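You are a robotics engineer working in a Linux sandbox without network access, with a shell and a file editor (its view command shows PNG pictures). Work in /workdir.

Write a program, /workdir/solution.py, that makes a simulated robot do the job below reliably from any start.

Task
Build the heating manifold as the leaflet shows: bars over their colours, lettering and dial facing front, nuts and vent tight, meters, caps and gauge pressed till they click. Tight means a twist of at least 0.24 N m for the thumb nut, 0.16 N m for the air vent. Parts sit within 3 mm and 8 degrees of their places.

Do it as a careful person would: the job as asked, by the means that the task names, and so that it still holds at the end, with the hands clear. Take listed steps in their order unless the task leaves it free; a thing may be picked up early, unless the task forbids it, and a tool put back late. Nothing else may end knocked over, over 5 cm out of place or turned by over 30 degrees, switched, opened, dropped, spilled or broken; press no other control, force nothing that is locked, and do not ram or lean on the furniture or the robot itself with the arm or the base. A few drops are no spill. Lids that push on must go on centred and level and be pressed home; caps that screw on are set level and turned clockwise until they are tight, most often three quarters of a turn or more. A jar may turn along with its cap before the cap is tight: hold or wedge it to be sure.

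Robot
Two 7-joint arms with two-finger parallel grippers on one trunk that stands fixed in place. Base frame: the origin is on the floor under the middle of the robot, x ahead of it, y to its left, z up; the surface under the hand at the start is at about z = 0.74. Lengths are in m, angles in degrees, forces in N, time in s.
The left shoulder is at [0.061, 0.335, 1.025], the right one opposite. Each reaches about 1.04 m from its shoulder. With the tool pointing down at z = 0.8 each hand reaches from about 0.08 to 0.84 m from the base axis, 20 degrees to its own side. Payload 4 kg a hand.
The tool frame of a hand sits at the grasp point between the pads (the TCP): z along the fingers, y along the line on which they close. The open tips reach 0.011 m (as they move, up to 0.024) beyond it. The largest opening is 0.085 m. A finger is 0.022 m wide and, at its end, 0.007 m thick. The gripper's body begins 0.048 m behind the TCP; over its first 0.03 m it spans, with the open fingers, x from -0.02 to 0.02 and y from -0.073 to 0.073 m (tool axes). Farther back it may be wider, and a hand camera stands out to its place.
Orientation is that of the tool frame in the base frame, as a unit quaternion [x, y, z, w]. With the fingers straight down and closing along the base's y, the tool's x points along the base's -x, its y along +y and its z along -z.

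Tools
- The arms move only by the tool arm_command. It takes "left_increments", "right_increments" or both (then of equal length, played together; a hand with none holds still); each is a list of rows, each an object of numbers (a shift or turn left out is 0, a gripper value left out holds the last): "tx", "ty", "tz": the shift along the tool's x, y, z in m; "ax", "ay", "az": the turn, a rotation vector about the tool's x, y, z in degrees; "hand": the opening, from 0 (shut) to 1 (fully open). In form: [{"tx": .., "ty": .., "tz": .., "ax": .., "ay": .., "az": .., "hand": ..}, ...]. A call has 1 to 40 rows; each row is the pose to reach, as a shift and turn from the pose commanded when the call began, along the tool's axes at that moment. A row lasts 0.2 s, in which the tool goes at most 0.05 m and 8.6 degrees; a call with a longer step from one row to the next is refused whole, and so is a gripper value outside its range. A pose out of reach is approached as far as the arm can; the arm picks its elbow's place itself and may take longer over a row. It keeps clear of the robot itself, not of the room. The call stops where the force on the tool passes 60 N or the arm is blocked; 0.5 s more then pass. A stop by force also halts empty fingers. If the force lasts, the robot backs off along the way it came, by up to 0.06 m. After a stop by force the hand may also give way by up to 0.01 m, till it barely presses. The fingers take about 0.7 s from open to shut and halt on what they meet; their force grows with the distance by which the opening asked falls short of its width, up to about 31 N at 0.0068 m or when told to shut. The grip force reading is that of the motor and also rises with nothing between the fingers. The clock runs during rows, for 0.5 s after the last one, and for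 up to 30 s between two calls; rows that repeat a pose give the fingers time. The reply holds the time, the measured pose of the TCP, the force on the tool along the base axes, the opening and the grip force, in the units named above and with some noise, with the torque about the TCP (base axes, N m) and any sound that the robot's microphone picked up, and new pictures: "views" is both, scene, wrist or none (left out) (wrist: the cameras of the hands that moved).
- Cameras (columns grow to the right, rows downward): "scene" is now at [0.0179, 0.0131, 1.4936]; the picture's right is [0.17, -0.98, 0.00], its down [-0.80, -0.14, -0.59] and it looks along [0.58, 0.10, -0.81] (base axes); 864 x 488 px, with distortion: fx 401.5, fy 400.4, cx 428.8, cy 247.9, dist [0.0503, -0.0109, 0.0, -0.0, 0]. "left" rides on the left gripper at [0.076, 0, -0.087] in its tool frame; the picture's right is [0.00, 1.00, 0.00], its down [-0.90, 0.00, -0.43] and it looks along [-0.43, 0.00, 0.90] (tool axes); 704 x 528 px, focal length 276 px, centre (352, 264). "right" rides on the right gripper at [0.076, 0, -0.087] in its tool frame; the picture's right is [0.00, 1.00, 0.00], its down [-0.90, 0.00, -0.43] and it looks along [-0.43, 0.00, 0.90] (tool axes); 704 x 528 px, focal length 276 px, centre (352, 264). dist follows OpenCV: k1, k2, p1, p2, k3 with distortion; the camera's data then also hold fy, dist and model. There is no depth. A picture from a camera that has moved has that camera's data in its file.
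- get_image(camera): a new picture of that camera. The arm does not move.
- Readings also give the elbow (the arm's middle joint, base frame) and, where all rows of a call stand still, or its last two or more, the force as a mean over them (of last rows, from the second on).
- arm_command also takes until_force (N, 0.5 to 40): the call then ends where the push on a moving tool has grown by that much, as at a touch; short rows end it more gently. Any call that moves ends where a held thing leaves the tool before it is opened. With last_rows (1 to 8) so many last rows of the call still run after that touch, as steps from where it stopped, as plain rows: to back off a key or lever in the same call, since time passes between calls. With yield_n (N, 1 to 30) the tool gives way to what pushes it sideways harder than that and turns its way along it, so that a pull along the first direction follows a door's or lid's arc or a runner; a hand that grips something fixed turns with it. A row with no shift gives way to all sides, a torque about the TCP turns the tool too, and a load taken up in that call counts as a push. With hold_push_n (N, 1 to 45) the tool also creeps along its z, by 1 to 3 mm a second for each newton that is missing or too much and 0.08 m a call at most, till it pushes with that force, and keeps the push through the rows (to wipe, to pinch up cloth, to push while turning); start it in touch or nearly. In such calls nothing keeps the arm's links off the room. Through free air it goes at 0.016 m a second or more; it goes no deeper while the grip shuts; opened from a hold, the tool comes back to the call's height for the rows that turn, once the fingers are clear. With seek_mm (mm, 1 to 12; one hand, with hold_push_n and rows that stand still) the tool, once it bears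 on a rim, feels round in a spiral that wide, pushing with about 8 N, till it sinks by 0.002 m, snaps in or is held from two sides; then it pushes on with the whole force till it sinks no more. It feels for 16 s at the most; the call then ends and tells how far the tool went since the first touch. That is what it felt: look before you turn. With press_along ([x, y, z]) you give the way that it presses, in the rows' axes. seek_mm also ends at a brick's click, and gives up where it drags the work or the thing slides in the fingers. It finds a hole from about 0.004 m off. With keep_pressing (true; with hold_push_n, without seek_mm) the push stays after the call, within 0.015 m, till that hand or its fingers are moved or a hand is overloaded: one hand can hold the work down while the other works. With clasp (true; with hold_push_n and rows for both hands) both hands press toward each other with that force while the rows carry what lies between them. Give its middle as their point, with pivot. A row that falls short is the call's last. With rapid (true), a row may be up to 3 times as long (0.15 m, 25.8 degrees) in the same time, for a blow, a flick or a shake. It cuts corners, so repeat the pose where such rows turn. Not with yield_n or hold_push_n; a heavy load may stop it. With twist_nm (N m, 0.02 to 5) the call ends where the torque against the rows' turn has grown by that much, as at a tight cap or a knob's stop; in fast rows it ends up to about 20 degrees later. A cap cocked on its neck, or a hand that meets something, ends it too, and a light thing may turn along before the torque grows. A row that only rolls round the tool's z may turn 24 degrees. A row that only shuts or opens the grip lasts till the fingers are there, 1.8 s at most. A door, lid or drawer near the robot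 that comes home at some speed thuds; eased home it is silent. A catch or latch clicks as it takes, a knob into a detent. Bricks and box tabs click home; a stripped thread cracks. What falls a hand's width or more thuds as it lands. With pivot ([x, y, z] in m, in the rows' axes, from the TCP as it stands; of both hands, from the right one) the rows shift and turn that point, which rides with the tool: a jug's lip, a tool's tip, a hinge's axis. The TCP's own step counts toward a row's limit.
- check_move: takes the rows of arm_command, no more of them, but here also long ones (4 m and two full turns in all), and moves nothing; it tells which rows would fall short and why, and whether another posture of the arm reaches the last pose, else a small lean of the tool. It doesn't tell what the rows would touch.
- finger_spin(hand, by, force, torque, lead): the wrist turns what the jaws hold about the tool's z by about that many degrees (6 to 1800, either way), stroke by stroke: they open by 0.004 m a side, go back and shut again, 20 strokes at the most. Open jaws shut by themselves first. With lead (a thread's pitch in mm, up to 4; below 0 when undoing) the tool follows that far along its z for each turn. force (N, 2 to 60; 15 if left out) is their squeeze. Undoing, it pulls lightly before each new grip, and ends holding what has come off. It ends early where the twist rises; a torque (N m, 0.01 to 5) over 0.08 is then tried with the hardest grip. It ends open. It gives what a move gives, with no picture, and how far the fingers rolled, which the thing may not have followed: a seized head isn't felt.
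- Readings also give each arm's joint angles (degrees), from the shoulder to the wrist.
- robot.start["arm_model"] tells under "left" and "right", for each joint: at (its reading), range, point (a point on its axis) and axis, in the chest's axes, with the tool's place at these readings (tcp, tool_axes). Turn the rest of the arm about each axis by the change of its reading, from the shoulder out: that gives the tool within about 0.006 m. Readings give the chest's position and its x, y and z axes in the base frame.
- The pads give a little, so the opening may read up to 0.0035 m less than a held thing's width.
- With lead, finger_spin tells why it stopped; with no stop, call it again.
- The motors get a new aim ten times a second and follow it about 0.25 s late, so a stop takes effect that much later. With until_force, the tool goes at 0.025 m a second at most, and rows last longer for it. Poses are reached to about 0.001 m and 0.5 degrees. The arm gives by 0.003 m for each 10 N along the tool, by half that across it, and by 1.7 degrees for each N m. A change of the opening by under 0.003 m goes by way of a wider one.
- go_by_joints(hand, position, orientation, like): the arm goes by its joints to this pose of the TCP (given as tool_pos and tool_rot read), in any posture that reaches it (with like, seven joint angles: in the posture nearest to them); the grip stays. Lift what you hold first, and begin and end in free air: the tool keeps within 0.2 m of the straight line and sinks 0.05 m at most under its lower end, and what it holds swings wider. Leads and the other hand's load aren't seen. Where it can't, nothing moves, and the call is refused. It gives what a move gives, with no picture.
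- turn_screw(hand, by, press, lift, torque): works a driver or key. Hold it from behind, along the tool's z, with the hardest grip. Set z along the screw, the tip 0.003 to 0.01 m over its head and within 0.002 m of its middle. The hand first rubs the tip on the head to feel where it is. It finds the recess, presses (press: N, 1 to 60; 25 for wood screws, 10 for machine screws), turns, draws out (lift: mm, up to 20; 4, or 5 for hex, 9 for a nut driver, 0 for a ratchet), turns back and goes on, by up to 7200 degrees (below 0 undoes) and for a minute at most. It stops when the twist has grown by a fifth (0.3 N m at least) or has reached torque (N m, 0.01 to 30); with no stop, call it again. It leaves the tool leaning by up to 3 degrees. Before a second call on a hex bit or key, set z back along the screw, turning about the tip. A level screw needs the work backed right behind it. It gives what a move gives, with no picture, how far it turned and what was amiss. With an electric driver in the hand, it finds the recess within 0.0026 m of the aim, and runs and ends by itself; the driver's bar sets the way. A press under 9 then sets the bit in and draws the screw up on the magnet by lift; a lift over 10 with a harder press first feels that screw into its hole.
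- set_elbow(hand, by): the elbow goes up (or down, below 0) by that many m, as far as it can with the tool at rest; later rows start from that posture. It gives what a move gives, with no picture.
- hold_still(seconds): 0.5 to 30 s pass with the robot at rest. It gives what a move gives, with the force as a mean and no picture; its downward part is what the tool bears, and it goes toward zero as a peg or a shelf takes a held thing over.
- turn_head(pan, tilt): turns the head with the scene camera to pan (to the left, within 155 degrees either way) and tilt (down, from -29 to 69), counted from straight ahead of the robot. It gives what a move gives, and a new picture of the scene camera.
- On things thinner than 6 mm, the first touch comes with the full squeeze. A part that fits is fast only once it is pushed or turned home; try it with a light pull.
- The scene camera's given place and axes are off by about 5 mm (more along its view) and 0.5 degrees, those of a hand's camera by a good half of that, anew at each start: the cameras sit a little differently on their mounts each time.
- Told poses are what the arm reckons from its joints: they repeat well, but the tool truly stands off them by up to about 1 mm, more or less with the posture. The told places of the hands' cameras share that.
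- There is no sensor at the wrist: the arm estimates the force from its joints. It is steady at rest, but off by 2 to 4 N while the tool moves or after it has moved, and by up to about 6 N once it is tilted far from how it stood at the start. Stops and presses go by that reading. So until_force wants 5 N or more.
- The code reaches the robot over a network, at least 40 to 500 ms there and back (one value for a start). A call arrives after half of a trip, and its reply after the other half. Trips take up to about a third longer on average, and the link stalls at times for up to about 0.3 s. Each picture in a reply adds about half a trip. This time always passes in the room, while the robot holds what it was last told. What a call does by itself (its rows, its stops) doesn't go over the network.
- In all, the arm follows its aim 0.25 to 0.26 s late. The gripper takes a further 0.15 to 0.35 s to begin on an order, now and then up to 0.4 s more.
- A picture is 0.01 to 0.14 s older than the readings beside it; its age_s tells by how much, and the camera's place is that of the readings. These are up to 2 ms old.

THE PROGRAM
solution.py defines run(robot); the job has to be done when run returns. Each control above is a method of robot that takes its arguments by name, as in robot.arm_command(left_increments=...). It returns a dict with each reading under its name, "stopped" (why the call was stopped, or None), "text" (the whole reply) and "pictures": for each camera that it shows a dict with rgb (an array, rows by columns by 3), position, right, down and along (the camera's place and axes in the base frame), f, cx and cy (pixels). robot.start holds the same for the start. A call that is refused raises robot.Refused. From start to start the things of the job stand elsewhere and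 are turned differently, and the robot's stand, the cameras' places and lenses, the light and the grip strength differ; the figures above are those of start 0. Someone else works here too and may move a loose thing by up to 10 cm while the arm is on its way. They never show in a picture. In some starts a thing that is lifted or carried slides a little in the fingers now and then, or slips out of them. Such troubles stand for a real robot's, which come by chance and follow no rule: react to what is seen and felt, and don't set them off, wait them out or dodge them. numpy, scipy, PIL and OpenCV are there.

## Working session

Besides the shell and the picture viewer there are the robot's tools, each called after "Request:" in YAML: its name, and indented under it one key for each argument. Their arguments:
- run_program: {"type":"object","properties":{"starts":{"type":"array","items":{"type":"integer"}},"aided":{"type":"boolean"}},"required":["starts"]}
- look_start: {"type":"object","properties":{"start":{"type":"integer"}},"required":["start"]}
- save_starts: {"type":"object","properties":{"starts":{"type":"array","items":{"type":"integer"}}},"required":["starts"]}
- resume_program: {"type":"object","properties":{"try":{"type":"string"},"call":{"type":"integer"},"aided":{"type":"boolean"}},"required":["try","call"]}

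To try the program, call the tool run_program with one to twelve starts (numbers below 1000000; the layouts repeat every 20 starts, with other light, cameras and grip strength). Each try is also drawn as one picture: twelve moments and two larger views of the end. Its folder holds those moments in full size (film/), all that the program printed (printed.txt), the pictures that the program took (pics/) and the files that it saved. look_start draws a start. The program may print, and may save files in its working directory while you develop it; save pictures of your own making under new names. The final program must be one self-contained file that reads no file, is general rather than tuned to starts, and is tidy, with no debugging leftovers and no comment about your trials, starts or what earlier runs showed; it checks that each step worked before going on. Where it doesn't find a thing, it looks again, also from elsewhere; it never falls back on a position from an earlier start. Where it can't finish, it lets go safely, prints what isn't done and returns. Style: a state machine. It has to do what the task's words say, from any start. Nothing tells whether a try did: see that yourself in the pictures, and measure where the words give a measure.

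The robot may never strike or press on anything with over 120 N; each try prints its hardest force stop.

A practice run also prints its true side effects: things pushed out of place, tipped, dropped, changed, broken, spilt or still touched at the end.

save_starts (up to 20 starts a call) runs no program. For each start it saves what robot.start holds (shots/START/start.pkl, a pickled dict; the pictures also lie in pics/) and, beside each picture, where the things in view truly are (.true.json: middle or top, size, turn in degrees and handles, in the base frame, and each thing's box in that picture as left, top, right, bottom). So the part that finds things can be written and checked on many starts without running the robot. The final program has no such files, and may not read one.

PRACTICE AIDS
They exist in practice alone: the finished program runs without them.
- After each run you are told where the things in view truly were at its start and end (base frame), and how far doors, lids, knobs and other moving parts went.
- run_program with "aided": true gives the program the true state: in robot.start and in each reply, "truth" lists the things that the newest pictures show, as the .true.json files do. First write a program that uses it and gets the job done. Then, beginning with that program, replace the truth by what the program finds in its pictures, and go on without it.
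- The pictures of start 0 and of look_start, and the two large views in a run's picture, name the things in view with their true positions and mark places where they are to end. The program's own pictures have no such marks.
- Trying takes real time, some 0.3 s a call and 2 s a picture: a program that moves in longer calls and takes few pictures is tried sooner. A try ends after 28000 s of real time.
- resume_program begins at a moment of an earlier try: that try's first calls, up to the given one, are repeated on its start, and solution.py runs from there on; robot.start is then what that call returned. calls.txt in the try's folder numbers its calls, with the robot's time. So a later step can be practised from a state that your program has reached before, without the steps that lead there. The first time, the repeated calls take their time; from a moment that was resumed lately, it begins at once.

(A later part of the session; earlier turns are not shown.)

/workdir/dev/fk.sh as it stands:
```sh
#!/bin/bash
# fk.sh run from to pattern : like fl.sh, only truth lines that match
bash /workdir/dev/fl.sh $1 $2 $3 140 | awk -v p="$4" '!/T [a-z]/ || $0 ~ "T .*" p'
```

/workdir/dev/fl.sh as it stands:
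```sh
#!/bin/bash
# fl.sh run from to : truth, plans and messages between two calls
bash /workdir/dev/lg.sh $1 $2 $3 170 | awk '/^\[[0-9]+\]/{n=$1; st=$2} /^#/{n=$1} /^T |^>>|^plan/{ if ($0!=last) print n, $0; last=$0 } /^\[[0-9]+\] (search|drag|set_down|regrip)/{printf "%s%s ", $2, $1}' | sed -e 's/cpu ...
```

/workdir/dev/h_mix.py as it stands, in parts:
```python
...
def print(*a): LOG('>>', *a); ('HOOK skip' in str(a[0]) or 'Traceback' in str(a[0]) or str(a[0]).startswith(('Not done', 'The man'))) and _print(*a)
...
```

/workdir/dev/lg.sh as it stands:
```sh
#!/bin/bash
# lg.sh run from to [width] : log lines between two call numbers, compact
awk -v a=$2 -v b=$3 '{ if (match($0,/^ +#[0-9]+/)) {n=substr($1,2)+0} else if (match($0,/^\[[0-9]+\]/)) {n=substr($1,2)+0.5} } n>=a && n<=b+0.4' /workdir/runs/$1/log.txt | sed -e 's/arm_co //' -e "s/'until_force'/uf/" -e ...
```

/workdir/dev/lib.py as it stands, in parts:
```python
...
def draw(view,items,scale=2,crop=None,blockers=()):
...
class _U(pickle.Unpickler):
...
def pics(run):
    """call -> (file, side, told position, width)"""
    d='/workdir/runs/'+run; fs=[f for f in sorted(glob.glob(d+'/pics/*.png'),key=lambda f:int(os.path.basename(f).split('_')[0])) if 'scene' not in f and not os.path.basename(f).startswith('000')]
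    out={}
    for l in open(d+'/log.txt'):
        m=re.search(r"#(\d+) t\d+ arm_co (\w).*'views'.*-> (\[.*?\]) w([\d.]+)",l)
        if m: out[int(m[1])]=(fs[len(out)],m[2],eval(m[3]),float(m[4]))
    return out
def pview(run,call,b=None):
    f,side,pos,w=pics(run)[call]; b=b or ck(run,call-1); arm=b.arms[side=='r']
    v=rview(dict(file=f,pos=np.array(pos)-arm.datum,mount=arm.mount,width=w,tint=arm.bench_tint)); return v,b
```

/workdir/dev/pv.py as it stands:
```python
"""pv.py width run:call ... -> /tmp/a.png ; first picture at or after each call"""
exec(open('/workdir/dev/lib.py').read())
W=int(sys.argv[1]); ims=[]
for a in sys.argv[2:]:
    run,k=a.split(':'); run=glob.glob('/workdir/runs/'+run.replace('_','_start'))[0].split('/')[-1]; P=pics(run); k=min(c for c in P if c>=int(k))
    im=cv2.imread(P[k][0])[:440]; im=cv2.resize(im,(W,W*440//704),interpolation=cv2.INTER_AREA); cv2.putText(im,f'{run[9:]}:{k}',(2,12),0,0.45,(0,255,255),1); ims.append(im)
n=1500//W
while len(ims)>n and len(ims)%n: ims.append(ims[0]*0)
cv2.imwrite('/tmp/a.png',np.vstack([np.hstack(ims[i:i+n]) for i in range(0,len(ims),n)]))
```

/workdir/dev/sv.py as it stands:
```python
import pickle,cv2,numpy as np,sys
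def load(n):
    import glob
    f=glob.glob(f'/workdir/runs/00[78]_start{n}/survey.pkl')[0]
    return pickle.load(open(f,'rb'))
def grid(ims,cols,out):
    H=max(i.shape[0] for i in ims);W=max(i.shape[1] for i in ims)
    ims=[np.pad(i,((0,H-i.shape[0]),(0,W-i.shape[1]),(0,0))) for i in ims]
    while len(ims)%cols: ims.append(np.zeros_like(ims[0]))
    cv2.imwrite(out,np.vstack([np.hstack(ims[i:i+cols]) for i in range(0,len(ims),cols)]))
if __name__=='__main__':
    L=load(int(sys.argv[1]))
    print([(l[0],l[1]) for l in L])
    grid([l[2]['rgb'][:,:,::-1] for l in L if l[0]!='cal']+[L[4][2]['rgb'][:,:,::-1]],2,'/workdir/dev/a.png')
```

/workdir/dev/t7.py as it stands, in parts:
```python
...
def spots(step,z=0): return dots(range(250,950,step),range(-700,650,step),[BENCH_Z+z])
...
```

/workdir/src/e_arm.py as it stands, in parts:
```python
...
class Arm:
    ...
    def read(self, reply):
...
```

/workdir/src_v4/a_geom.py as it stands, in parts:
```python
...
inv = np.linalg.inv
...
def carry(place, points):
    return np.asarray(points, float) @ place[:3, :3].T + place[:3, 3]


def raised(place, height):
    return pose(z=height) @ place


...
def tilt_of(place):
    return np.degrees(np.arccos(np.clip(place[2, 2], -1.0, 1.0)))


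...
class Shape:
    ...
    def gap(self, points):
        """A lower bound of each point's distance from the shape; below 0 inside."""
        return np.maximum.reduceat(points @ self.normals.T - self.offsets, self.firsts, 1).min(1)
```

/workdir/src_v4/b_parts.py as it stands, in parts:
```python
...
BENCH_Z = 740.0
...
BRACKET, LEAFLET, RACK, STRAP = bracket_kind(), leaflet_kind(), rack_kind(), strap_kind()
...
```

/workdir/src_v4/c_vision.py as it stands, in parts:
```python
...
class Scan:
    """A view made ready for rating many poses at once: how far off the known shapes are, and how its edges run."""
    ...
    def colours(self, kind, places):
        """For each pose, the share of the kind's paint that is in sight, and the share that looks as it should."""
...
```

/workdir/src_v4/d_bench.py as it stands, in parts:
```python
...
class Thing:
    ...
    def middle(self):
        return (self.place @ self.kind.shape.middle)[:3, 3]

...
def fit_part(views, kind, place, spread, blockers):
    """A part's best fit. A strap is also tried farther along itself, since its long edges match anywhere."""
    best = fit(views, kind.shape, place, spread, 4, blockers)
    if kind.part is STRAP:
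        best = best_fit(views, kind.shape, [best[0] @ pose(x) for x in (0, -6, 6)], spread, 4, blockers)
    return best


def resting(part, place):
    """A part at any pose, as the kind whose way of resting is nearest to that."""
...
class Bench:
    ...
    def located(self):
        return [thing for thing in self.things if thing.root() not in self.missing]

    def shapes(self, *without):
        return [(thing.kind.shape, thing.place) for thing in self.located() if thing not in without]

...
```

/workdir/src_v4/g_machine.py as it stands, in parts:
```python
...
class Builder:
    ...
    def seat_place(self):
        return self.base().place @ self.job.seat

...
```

View /tmp/a.png

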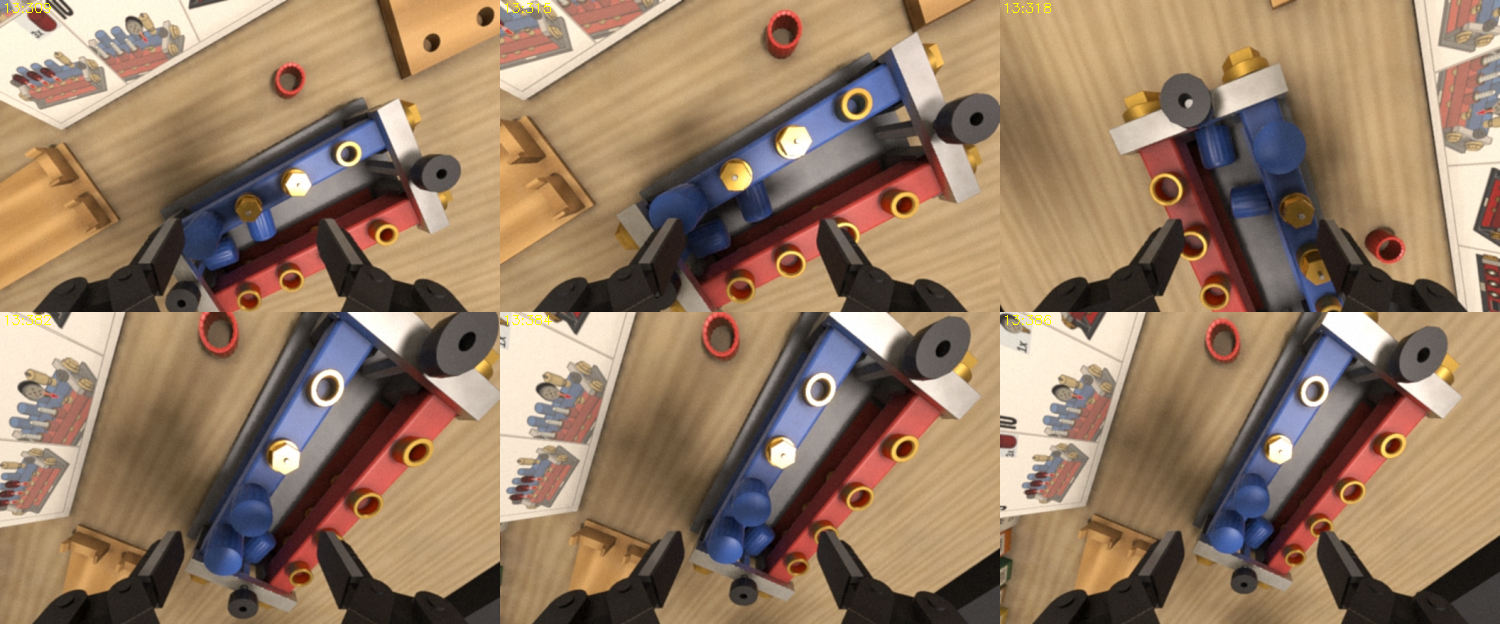

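```bash
cd /workdir && bash dev/fk.sh 030_start13 485 760 "meter|collar" | cut -c1-200 | head -70; echo; bash dev/fk.sh 030_start15 376 470 "meter" | cut -c1-200 | head -40; echo; bash dev/fk.sh 030_start408 585 700 "gauge" | cut -c1-200 | head -40
```

```text
#485 T flow meter [779,-225,798,-92,0]
[486] T flow meter [815,-82,750,161,95]
#488 >> HOOK drop meter 1 [678,-87,945]
#488 >> meter 1: slip
search[491] [492] plan right meter on its side [818,-76,740,-116,0] 243 lean -20 RELAY meter on its side[360,80,740,150,0] 
#493 plan right meter on its side [818,-76,740,-116,0] 244 lean -20 RELAY meter on its side[360,80,740,150,0] 
#495 T flow meter [817,-81,750,164,95]
#496 >> meter 1: the fingers met something
#497 T flow meter [813,-84,750,164,95]
[500] plan right meter on its side [818,-76,740,-116,0] 64 lean 20 RELAY meter on its side[360,80,740,150,0] 
#503 plan right meter on its side [816,-76,740,-114,0] 66 lean 20 RELAY meter on its side[360,80,740,150,0] 
#506 T flow meter [812,-87,750,163,95]
#507 T flow meter [813,-87,772,163,95]
set_down[508] [508] T flow meter [691,-48,902,-126,101]
#509 T flow meter [585,-8,852,-69,99]
#510 T flow meter [482,36,799,-6,99]
#511 T flow meter [378,76,772,55,99]
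#512 T flow meter [350,87,774,64,93]
#513 T flow meter [351,84,762,62,91]
#514 T flow meter [351,86,754,61,91]
#515 T flow meter [352,87,750,66,95]
[519] plan right meter on its side [360,80,740,150,0] 330 lean -45 RELAY meter[360,-80,740,30,0] 
#524 plan right meter on its side [361,81,740,147,0] 328 lean -45 RELAY meter[360,-80,740,30,0] 
#528 T flow meter [353,87,772,67,95]
set_down[529] #530 T flow meter [360,83,775,33,74]
#531 T flow meter [374,10,779,-45,51]
#533 T flow meter [371,-74,780,-116,31]
#535 T flow meter [360,-80,785,-120,5]
#536 T flow meter [357,-79,794,-120,1]
#537 T flow meter [358,-81,777,-120,1]
#538 T flow meter [358,-81,771,-120,1]
[543] plan left meter [360,-80,740,30,0] 120 lean 0  
#550 plan left meter [358,-80,740,32,0] 122 lean -0  
#554 T flow meter [358,-81,793,-120,0]
[555] T flow meter [451,-5,750,-50,95]
#556 >> meter 1: stopped in row 9 : the held thing left the tool
search[559] [562] plan left meter on its side [444,-9,740,32,0] 212 lean -45 RELAY meter[350,0,740,0,0] 
#569 plan left meter on its side [444,-9,740,32,0] 212 lean -45 RELAY meter[350,0,740,0,0] 
#573 T flow meter [451,-5,773,-48,95]
set_down[574] #575 T flow meter [445,-9,775,-83,74]
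#576 T flow meter [404,-7,781,-122,50]
#578 T flow meter [360,0,784,-148,24]
#579 T flow meter [351,1,794,-151,1]
#580 T flow meter [350,0,778,-151,1]
#581 T flow meter [350,0,771,-151,1]
[586] plan left meter [350,0,740,0,0] 135 lean -0  
#590 plan left meter [351,0,740,0,0] 136 lean 0  
[595] T flow meter [440,74,750,132,95]
#596 >> meter 1: stopped in row 8 : the held thing left the tool
search[599] [600] plan right meter on its side [446,80,740,-137,0] 223 lean 0 RELAY meter on its side[360,-80,740,-150,0] 
#603 plan right meter on its side [445,79,740,-137,0] 222 lean 0 RELAY meter on its side[360,80,740,150,0] 
#607 T flow meter [440,74,772,132,95]
set_down[608] [608] T flow meter [364,83,764,71,70]
#610 T flow meter [353,84,767,61,71]
#611 T flow meter [354,85,754,60,80]
#612 T flow meter [354,85,753,60,85]
#613 T flow meter [356,84,750,60,95]
[618] plan right meter on its side [360,80,740,150,0] 330 lean -45 RELAY meter[360,-80,740,30,0] 
#623 plan right meter on its side [363,79,740,151,0] 332 lean -45 RELAY meter[360,-80,740,30,0] 
#627 T flow meter [356,83,772,60,95]
set_down[628] [628] T flow meter [364,79,774,60,74]
#629 T flow meter [375,6,775,6,31]
#630 T flow meter [361,-80,775,-57,6]
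#632 T flow meter [349,-86,786,-58,20]
#633 T flow meter [347,-87,795,-58,24]
#634 T flow meter [347,-87,778,-58,24]
#635 T flow meter [347,-87,771,-58,25]
#636 T flow meter [382,-82,750,-69,95]
[640] plan left meter [360,-80,740,30,0] 120 lean 0  
#646 >> meter 1: the meter is not where it was

[376] T flow meter [555,-23,782,-76,0]
#378 >> HOOK drop meter 2 [543,32,922]
#378 >> meter 2: slip
search[381] #387 >> hunt 130 meter s0.37  [556,-24,776] 4
search[387] #394 >> hunt 130 meter s0.05  on its side [618,-80,830] 49
search[394] #399 >> hunt 130 meter s0.34  [734,-292,788] 1
search[399] #405 >> hunt 130 meter s0.31  on its side [549,-5,758] 12
search[405] #410 >> hunt 130 meter s0.31  on its side [551,-8,776] 59
search[410] #415 >> hunt 130 meter s0.31  on its side [574,-5,768] 8
search[415] #422 >> hunt 130 meter s0.35  [510,-21,846] 41
search[422] #426 >> hunt 130 meter s0.38  [614,-71,826] 31
search[426] #431 >> hunt 130 meter s0.36  on its side [575,202,823] 13
[431] >> HOOK skip meter 2 not found
[431] plan right meter [731,-294,745,-60,0] 240 lean 0  
#434 plan right meter [732,-294,745,-59,0] 241 lean 0  
#441 >> HOOK drop meter 3 [661,-192,846]
#441 >> meter 3: slip
search[444] #448 >> hunt 130 meter s0.62  on its side [675,-225,771] 9
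#456 >> hunt 30 meter s0.67  on its side [675,-226,766] 1
[456] plan right meter on its side [668,-220,755,-39,0] 230 lean 1 RELAY meter on its side[360,-80,740,-120,0] 
#458 plan right meter on its side [668,-221,755,-40,0] 50 lean -1 RELAY meter on its side[360,80,740,150,0] 

#588 >> HOOK drop gauge [567,39,910]
#588 >> gauge: slip
search[591] #596 >> hunt 130 gauge s0.25  [506,60,766] 36
search[596] #602 >> hunt 130 gauge s0.00
search[602] #606 >> hunt 130 gauge s0.25  on its other rim [907,-484,838] 52
search[606] #612 >> hunt 130 gauge s0.24  on its rim [448,-25,853] 19
search[612] #619 >> hunt 130 gauge s0.29  on its face [557,56,850] 26
search[619] #624 >> hunt 130 gauge s0.23  [565,36,838] 43
search[624] #628 >> hunt 130 gauge s0.30  on its other rim [554,30,866] 3
search[628] #632 >> hunt 130 gauge s0.07  on its face [869,63,851] 44
search[632] #637 >> hunt 130 gauge s0.34  on its other rim [587,132,811] 33
[637] >> HOOK skip gauge not found
#640 >> The is built.
```

```bash
cd /workdir && bash dev/lg.sh 030_start13 550 557 230; bash dev/lg.sh 030_start13 590 597 230;  bash dev/lg.sh 030_start13 623 637 230 | grep -v "T " ; grep -c "left the tool" runs/030_*/log.txt
```

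```text
#550 t1419 l n17 pic -> [361.7,-79.1,846.6] w85.3 F[0.9,-0.9,1.2] g0 T0.14 j3,7 -4,3 ey128   
plan meter 1 left meter [358.9,-80.4,740,32.1,0] hand yaw 122 lean -0  cpu 4.3
[550] grasp meter 1
#551 t1425 l n1 -> [362.1,-78.9,847] w29.1 F[1.6,-1.3,0.8] g0 T0.14 j3,7 -4,3 ey129   
#552 t1426 l n2 -> [359.4,-80.4,828.8] w29.1 F[2.2,-0.1,1.2] g0 T0.2 j3,7 -4,1 ey120   
#553 t1428 l n10 {uf: 12} -> [358.6,-80.7,787.8] w29.1 F[1,-0.5,1.9] g0 T0.23 j3,7 -4,1 ey104   
#554 t1430 l n1 -> [358.7,-80.5,787.6] w15.6 F[0.6,-0.7,1.7] g39 T0.28 j3,7 -4,1 ey104   
T flow meter [358,-81,793,-120,0]
#555 t1431 l n4 -> [358.4,-80.9,809.8] w15.6 F[1,-0.5,-1.6] g39 T-0.03 j3,7 -4,1 ey114   
[555] carry meter 1
T flow meter [451,-5,750,-50,95]
#556 t1434 l n9 pic -> [563.1,83.7,895.8] w0.0 F[-0.4,-0.4,0.3] g28 T0.16 j3,7 3,3 ey207 @ 9 : the held thing left the tool  
>> meter 1: stopped in row 9 : the held thing left the tool; the commanded pose is now the measured one
[556] recover meter 1
#557 t1435 l n1 -> [563.1,83.6,896] w0.0 F[-0.3,-0.7,0.2] g28 T0.19 j3,7 3,3 ey207   
#590 t1496 l n5 pic -> [349.5,-0.5,849] w85.3 F[2.3,-1.4,0.6] g0 T0.1 j3,7 -19,-16 ey202   
plan meter 1 left meter [351.1,0.7,740,0.8,0] hand yaw 136 lean 0  cpu 4.4
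[590] grasp meter 1
#591 t1502 l n1 -> [349.6,-0.5,849.3] w28.9 F[1.9,-1.6,-0.5] g0 T0.15 j3,7 -19,-17 ey202   
#592 t1503 l n2 -> [351.4,1.2,828.9] w28.9 F[1.1,-1.4,1.5] g0 T0.13 j3,7 -18,-18 ey193   
#593 t1506 l n10 {uf: 12} -> [351,0.7,787.3] w28.9 F[1,-0.1,1.4] g0 T0.25 j3,7 -16,-19 ey171   
#594 t1507 l n1 -> [350.9,0.7,787.5] w15.6 F[0.4,-1.4,0.9] g39 T0.19 j3,7 -16,-20 ey170   
#595 t1508 l n4 -> [350.9,0.6,809.9] w15.6 F[0.6,-0.9,-1.8] g38 T0.01 j3,7 -16,-19 ey181   
[595] carry meter 1
T flow meter [440,74,750,132,95]
#596 t1511 l n8 pic -> [539.2,76.1,886.1] w0.0 F[1.8,-0.2,0.6] g31 T0.1 j3,7 -18,5 ey251 @ 8 : the held thing left the tool  
>> meter 1: stopped in row 8 : the held thing left the tool; the commanded pose is now the measured one
[596] recover meter 1
#597 t1512 l n1 -> [537.2,74.8,885.4] w0.0 F[0.2,0.4,0.3] g31 T0.07 j3,7 -18,5 ey251   
#623 t1567 r n7 pic -> [401.2,55.8,807.1] w85.3 F[0.9,-1.7,-3.2] g0 T-0.14 j3,7 -20,130 ey-223   
plan meter 1 right meter on its side [363.2,79,740,151.6,0] hand yaw 332 lean -45 RELAY meter[360,-80,740,30,0] cpu 6.0
[623] grasp meter 1
#624 t1575 r n1 -> [401.3,55.6,807.4] w28.9 F[1.3,-1.5,-3] g0 T-0.11 j3,7 -20,130 ey-223   
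#625 t1576 r n2 -> [393.3,63.7,788.2] w28.3 F[1,-2.2,-2] g0 T-0.17 j3,7 -20,131 ey-212   
#626 t1578 r n7 {uf: 12} -> [375.3,71.8,768.9] w28.3 F[0.6,-2.4,-1.2] g0 T-0.14 j3,7 -21,131 ey-205   
#627 t1579 r n1 -> [375.4,71.7,769] w15.6 F[0.3,-1.4,-2.7] g39 T-0.11 j3,7 -21,131 ey-206   
#628 t1581 r n4 -> [375.9,71.9,790.9] w15.6 F[1.1,-1.6,-4.2] g39 T-0.2 j3,7 -21,130 ey-210   
[628] set_down meter 1
#629 t1582 r n4 -> [376.2,70.8,800.3] w15.6 F[-0.5,-0.9,-1.6] g39 T-0.04 j3,7 -13,121 ey-168   
#630 t1585 r n11 -> [375.3,5.8,810.3] w15.6 F[0.2,-1.8,-1.7] g0 T0.11 j3,7 16,62 ey-117   
#631 t1588 r n11 -> [375.7,-71.5,811.1] w14.8 F[1.2,-0.2,-1] g39 T-0.02 j3,7 33,15 ey-73   
#632 t1589 set_el r n0 {'by': 0.3} -> [376.1,-71.6,811.3] w14.8 F[-0.8,-0.5,-1.2] g39 T-0.03 j3,7 17,5 ey-116   
#633 t1591 r n4 -> [376.3,-70.8,810.2] w14.8 F[1.3,-1.1,-2.9] g39 T-0.13 j3,7 15,3 ey-80   
#634 t1592 r n1 pic -> [375.7,-70.9,817.7] w14.8 F[2.3,-0.3,-4.7] g39 T-0.16 j3,7 15,3 ey-77   
fit follow_slide d [-0.6,-0.2,1.1,-0,0.4] at [361.4,-79,802.2] q0.28
fit follow_slide d [2.8,0,1.3,-0,0.2] at [363.3,-78.1,794.5] q0.27
fit follow_slide d [-0.4,0.1,-0.2,0,0.9] at [362.5,-78.7,792.9] q0.24
fit follow_slide d [-2.6,0,-0.5,-0,0.1] at [361.4,-79.2,789.7] q0.18
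fit follow_slide d [-0.6,-0.2,0,-0,0.5] at [358.7,-80.5,807.4] q0.22
fit follow_slide d [2.2,0.1,1.2,0,0.5] at [366.5,-76.3,795.4] q0.23
#635 t1593 r n3 -> [375.7,-70.7,800.3] w14.8 F[2.3,-0.8,-5] g38 T-0.25 j3,7 14,3 ey-75   
#636 t1594 r n4 {uf: 8} -> [375.8,-70.8,793] w14.8 F[2.9,0.2,-1.7] g39 T-0.13 j3,7 14,2 ey-73   
#637 t1595 r n1 -> [375.8,-70.9,792.7] w29.1 F[2.1,-0.1,-3.8] g0 T-0.17 j3,7 14,3 ey-72   
runs/030_start12/log.txt:0
runs/030_start13/log.txt:4
runs/030_start14/log.txt:0
runs/030_start15/log.txt:0
runs/030_start16/log.txt:0
runs/030_start17/log.txt:0
runs/030_start18/log.txt:0
runs/030_start19/log.txt:0
runs/030_start400/log.txt:2
runs/030_start404/log.txt:0
runs/030_start405/log.txt:0
runs/030_start408/log.txt:8
```

```bash
cd /workdir && python3 dev/pv.py 500 030_15:382 030_15:385 030_15:403 030_408:592 030_408:594 030_408:600
```

```text
(no output)
```

View /tmp/a.png

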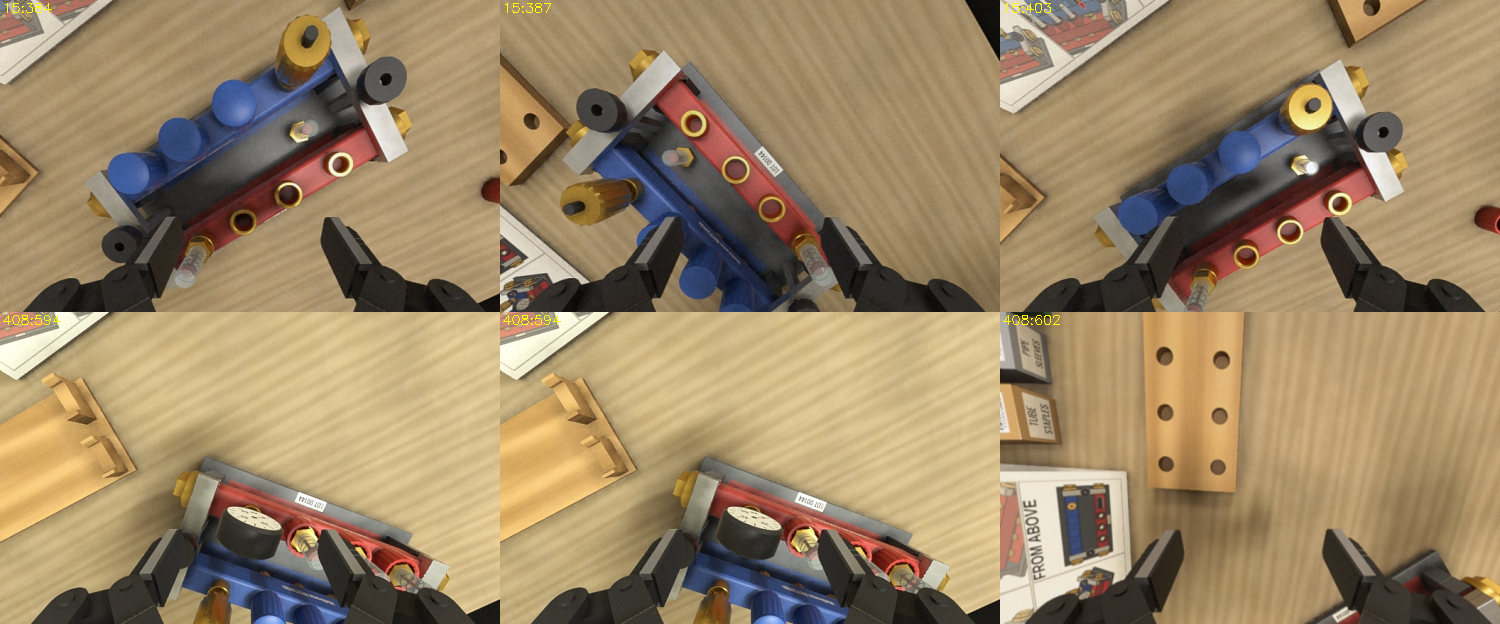

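```bash
cd /workdir && grep -H ">> hunt 30" runs/02[4-9]_*/log.txt runs/030_*/log.txt | sed -e 's/runs\///' -e 's/\/log.txt:>> hunt 30//' | awk '{for(i=1;i<=NF;i++) if ($i ~ /^s[0-9]/) s=substr($i,2); if (s<0.6) print s, $0}' | sort -n | cut -c1-110; grep -h ">> hunt 30" runs/02[4-9]_*/log.txt runs/030_*/log.txt | wc -l
```

```text
0.00 026_start114 gauge s0.00
0.00 026_start114 gauge s0.00
0.00 026_start116 insert s0.00
0.00 026_start118 thumb nut s0.00
0.00 026_start12 blue bar s0.00
0.00 026_start309 blue bar s0.00
0.00 026_start309 blue bar s0.00
0.00 030_start12 cap s0.00
0.00 030_start13 collar s0.00
0.00 030_start16 cap s0.00
0.22 030_start13 collar s0.22  on its side [568, -37, 823] 8
0.26 026_start301 red bar s0.26  [619, 256, 774] 180
0.28 030_start19 insert s0.28  upside down [730, -398, 772] 14
0.30 030_start12 cap s0.30  upside down [601, -421, 766] 16
0.31 030_start12 cap s0.31  on its side [543, -41, 825] 2
0.32 030_start12 cap s0.32  [551, -123, 858] 27
0.32 030_start408 strap s0.32  on its side [440, 95, 765] 5
0.33 030_start19 insert s0.33  [454, -143, 828] 29
0.34 026_start118 thumb nut s0.34  on its side [520, 6, 759] 10
0.34 030_start13 collar s0.34  on its side [569, -83, 825] 9
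0.34 030_start19 insert s0.34  on its side [614, -210, 822] 8
0.36 026_start217 blue bar s0.36  [670, 400, 781] 14
0.37 026_start118 thumb nut s0.37  on its side [444, -12, 752] 9
0.37 026_start118 thumb nut s0.37  on its side [530, 9, 753] 13
0.37 026_start301 red bar s0.37  [647, 209, 774] 179
0.38 026_start118 thumb nut s0.38  on its side [571, 17, 759] 12
0.39 026_start12 blue bar s0.39  [668, 259, 782] 179
0.39 030_start12 cap s0.39  on its side [537, 54, 829] 22
0.40 026_start309 blue bar s0.40  [644, 364, 772] 89
0.42 030_start16 air vent s0.42  on its side [717, -360, 772] 8
0.44 026_start118 thumb nut s0.44  on its side [578, 20, 750] 14
0.47 030_start12 air vent s0.47  on its side [688, -381, 772] 4
0.50 030_start19 gauge s0.50  on its back [629, -456, 764] 31
0.50 030_start405 gauge s0.50  on its rim [684, -273, 786] 28
0.53 026_start303 gauge s0.53  on its back [686, -419, 768] 11
0.53 030_start15 air vent s0.53  on its side [659, -296, 771] 6
0.54 026_start119 red bar s0.54  [463, -262, 784] 38
0.55 026_start305 air vent s0.55  on its side [679, -253, 773] 3
0.55 030_start405 air vent s0.55  on its side [622, -46, 841] 5
0.56 026_start116 air vent s0.56  on its side [709, -331, 772] 7
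0.56 030_start18 blue bar s0.56  [545, 38, 803] 130
0.59 026_start116 red bar s0.59  [787, 375, 779] 0
69
```

```bash
cd /workdir && ls runs/030_start12/ck runs/030_start16/ck runs/030_start19/ck runs/030_start405/ck | grep examine | tr '\n' ' '; python3 /tmp/t34.py 030_start12 360 && cp /tmp/a.png /tmp/a1.png; python3 /tmp/t34.py 030_start405 408 && cp /tmp/a.png /tmp/a2.png; python3 -c "
import cv2,numpy as np
a,b=cv2.imread('/tmp/a1.png'),cv2.imread('/tmp/a2.png'); h=1000
cv2.imwrite('/tmp/a.png',np.hstack([cv2.resize(x,(int(x.shape[1]*h/x.shape[0]),h)) for x in (a,b)]))"
```

```text
0198_examine.pk 0256_examine.pk 0267_examine.pk 0279_examine.pk 0298_examine.pk 0311_examine.pk 0360_examine.pk 0478_examine.pk 0174_examine.pk 0208_examine.pk 0236_examine.pk 0305_examine.pk 0371_examine.pk 0459_examine.pk 0052_examine.pk 0211_examine.pk 0225_examine.pk 0237_examine.pk 0249_examine.pk 0519_examine.pk 0241_examine.pk 0408_examine.pk air vent air vent on its side [ 688.09 -381.2   772.01] 3.1422963143659395
q0.47 c1.00 [1. 1. 1.] gap 0.8 rack air vent on its side [ 688. -381.  772.] 4
q0.38 c0.96 [1. 1. 1.] gap -8.5 rack air vent [ 689. -380.  770.] 41
q0.35 c0.95 [0.88 0.88 0.88] gap -8.5 rack air vent [ 686. -367.  764.] 43
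q0.46 c0.92 [1. 1. 1.] gap 1.4 rack air vent on its side [ 688. -381.  773.] 3
gauge gauge on its rim [ 686.22 -275.33  783.87] 20.157313386500082
q0.59 c0.86 [1. 1. 1.] gap 1.0 rack gauge on its rim [ 684. -273.  786.] 28
q0.59 c0.79 [0.75 0.75 0.75] gap -8.4 rack gauge on its other rim [ 685. -273.  777.] 21
q0.55 c0.90 [1. 1. 1.] gap 1.2 rack gauge on its rim [ 685. -273.  786.] 23
```

View /tmp/a.png

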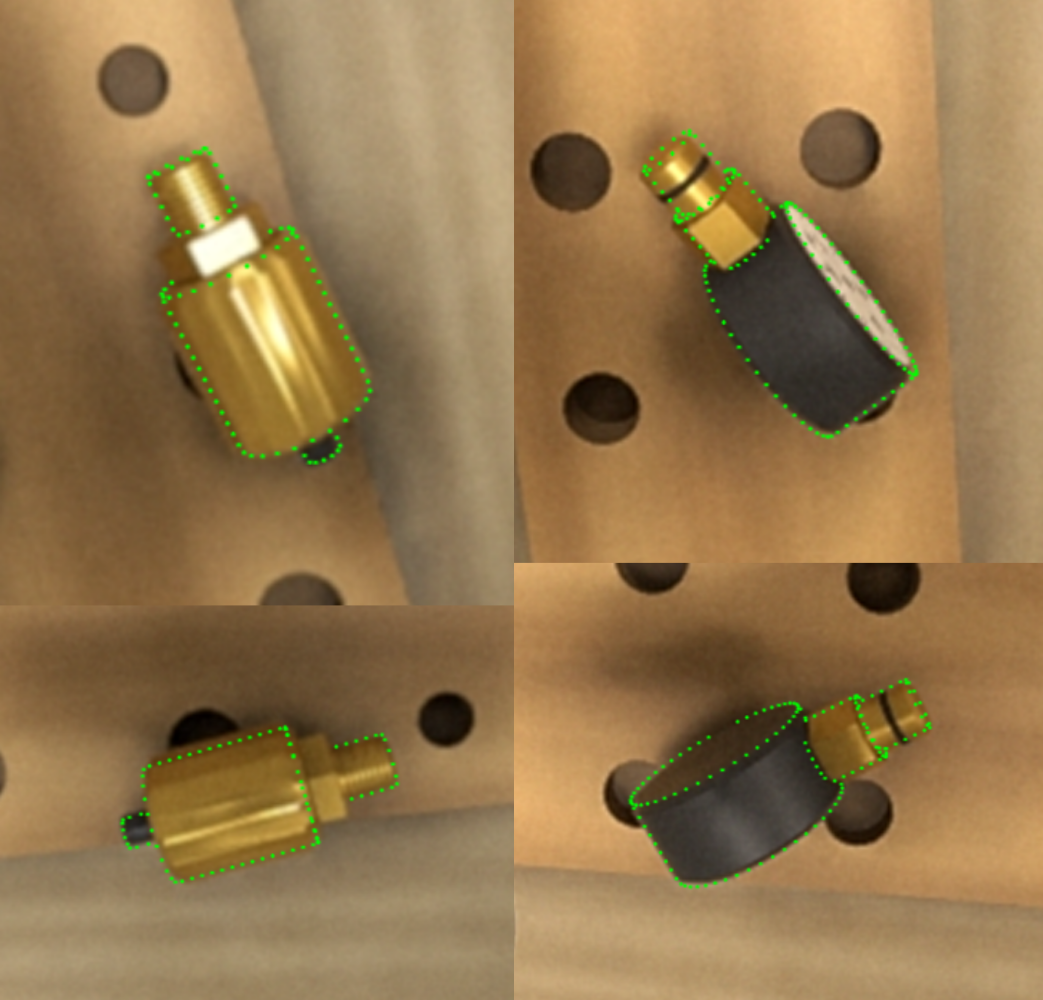

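```bash
cd /workdir && cat > /tmp/t50.py <<'E'
exec(open('/workdir/dev/lib.py').read())
run,n=sys.argv[1],int(sys.argv[2])
B=_U(open(glob.glob(f'/workdir/runs/{run}/ck/{n:04d}_search.pk')[0],'rb')).load(); b=B.bench
part=B.job.kind; spot=B.spots[0][0]; print(spot,B.seat_place()[:3,3])
calls=[c for c in pics(run) if c>n][:2]; views=[pview(run,c,B)[0] for c in calls]
known=b.shapes(); solids=known+[(LEAFLET.shape,b.leaflet)]; scans=[Scan(v,solids) for v in views]
res=[]
for seed in [raised(B.seat_place(),z) for z in (0,4)]:
    place, quality = fit_part(views, part, seed, (3, 3, 3, 10 * bool(part.repeat), 10, 10), known)
    seen, hits = np.array([scan.colours(part, place[None])[:, 0] for scan in scans]).T
    skin, thing = carry(place, part.shape.skin), resting(part, place)
    gaps=[skin[:, 2].min() - BENCH_Z]+[shape.gap(carry(inv(where), skin)).min() for shape, where in solids]
    k=np.argmin(gaps)
    print('q%.2f c%.2f'%(quality,hits.sum()/max(seen.sum(),.5)),seen,hits,'gap %.1f'%gaps[k],(['bench']+[t.kind.name for t in b.located()]+['leaflet'])[k],thing.kind.name,thing.middle().round(),round(tilt_of(thing.place)))
    res.append((quality*hits.sum()/max(seen.sum(),.5),place))
best=max(res,key=lambda r:r[0])[1]
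ims=[draw(v,[(part.shape,best)],3,40,known) for v in views]
cv2.imwrite('/tmp/a.png',np.hstack([cv2.resize(x,(int(x.shape[1]*450/x.shape[0]),450)) for x in ims]))
E
python3 /tmp/t50.py 030_start408 591
```

```text
[567.    39.1  910.17] [566.89  39.59 812.87]
q0.71 c0.67 [0.75 0.75] [0.5 0.5] gap -5.0 red bar gauge [567.  39. 850.] 1
q0.72 c0.67 [0.75 0.75] [0.5 0.5] gap -5.1 red bar gauge [567.  39. 850.] 1
```

View /tmp/a.png

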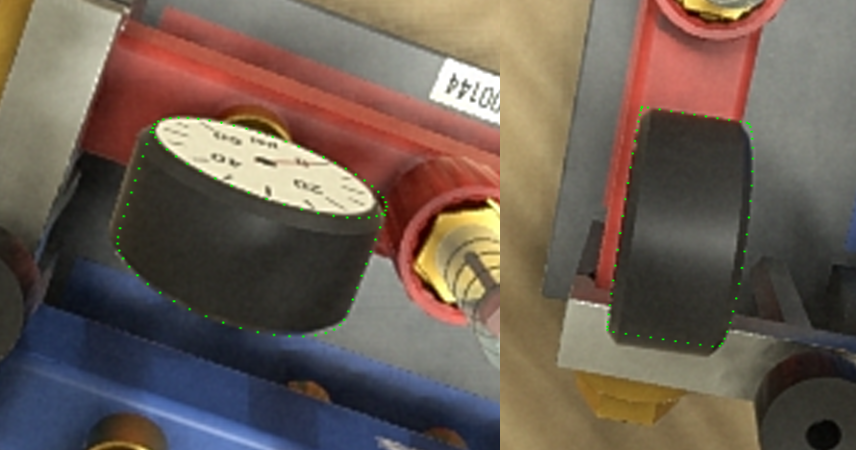

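```bash
cd /workdir && bash dev/fk.sh 030_start14 60 200 "bar" | cut -c1-170 | head -50; echo; bash dev/fk.sh 030_start17 50 100 "bar" | cut -c1-170 | head -20; echo; bash dev/fk.sh 030_start18 50 110 "bar" | cut -c1-170 | head -20; grep -h "HOOK drop.*bar" runs/030_*/log.txt | wc -l
```

```text
#63 >> hunt 130 red bar s0.07  [594,152,807] 147
search[63] #67 >> hunt 130 red bar s0.52  [496,401,775] 99
#73 >> hunt 30 red bar s0.71  [496,405,764] 89
search[73] search[76] [77] plan left red bar [484,404,764,-26,88] 274 lean -2 RELAY red bar[613,85,782,157,0] 
#79 plan left red bar [484,404,766,-19,88] 274 lean -3 RELAY red bar[613,85,782,157,0] 
#83 T red bar [498,406,789,-86,90]
set_down[84] [84] T red bar [559,251,855,-144,83]
#85 T red bar [617,96,856,158,72]
#87 T red bar [614,86,877,157,45]
#88 T red bar [610,81,877,157,33]
#89 T red bar [611,82,818,157,33]
#90 T red bar [611,83,805,157,33]
#91 T red bar [612,85,802,157,33]
[95] plan left red bar [613,85,782,157,0] 157 lean -0  
#99 >> red bar: the red bar is not where it was
#99 plan left red bar [613,85,782,157,0] 157 lean -0  
search[99] #102 >> hunt 130 red bar s0.79  [612,84,801] 32
#108 >> hunt 30 red bar s0.80  [613,84,800] 33
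[108] plan left red bar [615,89,790,157,32] 157 lean -0  
#111 plan left red bar [615,90,791,157,32] 157 lean -0  
#115 T red bar [612,85,825,158,33]
[116] T red bar [613,86,846,157,17]
#117 T red bar [613,88,848,157,1]
[118] T red bar [613,87,820,157,1]
#119 T red bar [614,87,794,157,0]
[124] plan left blue bar [661,391,768,-88,0] 272 lean 0  
#126 plan left blue bar [659,392,768,-88,0] 272 lean 0  
#130 T blue bar [660,393,801,-88,0]
[131] T blue bar [600,350,764,-113,101]
#133 >> HOOK drop blue bar [638,289,877]
#133 >> blue bar: slip
search[136] #140 >> hunt 130 blue bar s0.49  [596,354,774] 121
#147 >> hunt 30 blue bar s0.75  [600,349,759] 91
[147] plan left blue bar [610,344,758,117,91] 246 lean -2 RELAY blue bar[578,2,781,157,0] 
#149 plan left blue bar [611,345,760,131,91] 246 lean -3 RELAY blue bar[578,2,781,157,0] 
#153 T blue bar [598,351,783,-114,96]
set_down[154] [154] T blue bar [579,115,885,-171,83]
#155 T blue bar [575,-2,868,158,66]
#156 T blue bar [579,7,879,159,39]
#157 T blue bar [580,8,878,159,34]
#158 T blue bar [579,9,817,159,35]
#159 T blue bar [578,7,803,158,33]
[164] plan left blue bar [578,2,781,157,0] 157 lean 0  
#168 >> blue bar: the blue bar is not where it was
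#168 plan left blue bar [578,2,781,157,0] 157 lean 0  
search[168] #172 >> hunt 130 blue bar s0.75  [578,4,801] 33
#179 >> hunt 30 blue bar s0.80  [578,5,800] 32
[179] plan right cap [499,-181,740,-0,0] 195 lean -0 RELAY cap[350,-20,740,30,0] 
#185 plan right cap [500,-180,740,-0,0] 195 lean 0 RELAY cap[350,-20,740,30,0] 
[197] plan right cap [602,-191,740,0,0] 195 lean -0 RELAY cap[350,-130,740,30,0] 

[53] plan left blue bar [664,400,768,-85,0] 94 lean 0  
#54 plan left blue bar [662,400,768,-85,0] 94 lean 0  
#58 T blue bar [664,401,801,-86,0]
[59] T blue bar [621,166,805,-83,35]
#61 >> HOOK drop blue bar [627,89,874]
#61 >> blue bar: slip
search[64] #68 >> hunt 130 blue bar s0.74  [625,166,809] 42
#74 >> hunt 30 blue bar s0.88  [622,167,803] 36
[74] plan left thumb nut [559,341,740,-0,0] 285 lean 0 RELAY thumb nut[350,120,740,-150,0] 
[90] plan left strap [471,293,740,90,0] 90 lean 0 RELAY strap[350,-130,740,120,0] 
#92 plan left strap [471,291,740,90,0] 90 lean 0 RELAY strap[350,-130,740,120,0] 

#51 plan left blue bar [657,416,768,-88,0] 271 lean 0  
#55 T blue bar [658,417,801,-89,0]
[56] T blue bar [555,114,878,-151,1]
#57 T blue bar [544,37,806,-168,131]
#59 >> HOOK drop blue bar [544,83,905]
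#59 >> blue bar: slip
search[62] #66 >> hunt 130 blue bar s0.39  [550,30,786] 80
search[66] #70 >> hunt 130 blue bar s0.17  [551,95,833] 84
search[70] #74 >> hunt 130 blue bar s0.00
search[74] search[77] #81 >> hunt 130 blue bar s0.52  [547,39,798] 128
#87 >> hunt 30 blue bar s0.56  [545,38,803] 130
[87] plan left strap [588,275,740,87,0] 87 lean 0 RELAY strap[430,-120,740,120,0] 
#91 plan left strap [588,277,740,86,0] 87 lean 0 RELAY strap[430,-120,740,120,0] 
[103] plan right insert [636,-92,740,22,0] 233 lean 0 RELAY insert[350,-50,740,0,0] 
#105 plan right insert [638,-91,740,23,0] 173 lean 0 RELAY insert[350,-50,740,60,0] 
5
```

```bash
cd /workdir && python3 dev/pv.py 500 030_14:174 030_14:176 030_14:178 030_17:66 030_17:70 030_17:73 030_18:80 030_18:83 030_18:86
```

```text
(no output)
```

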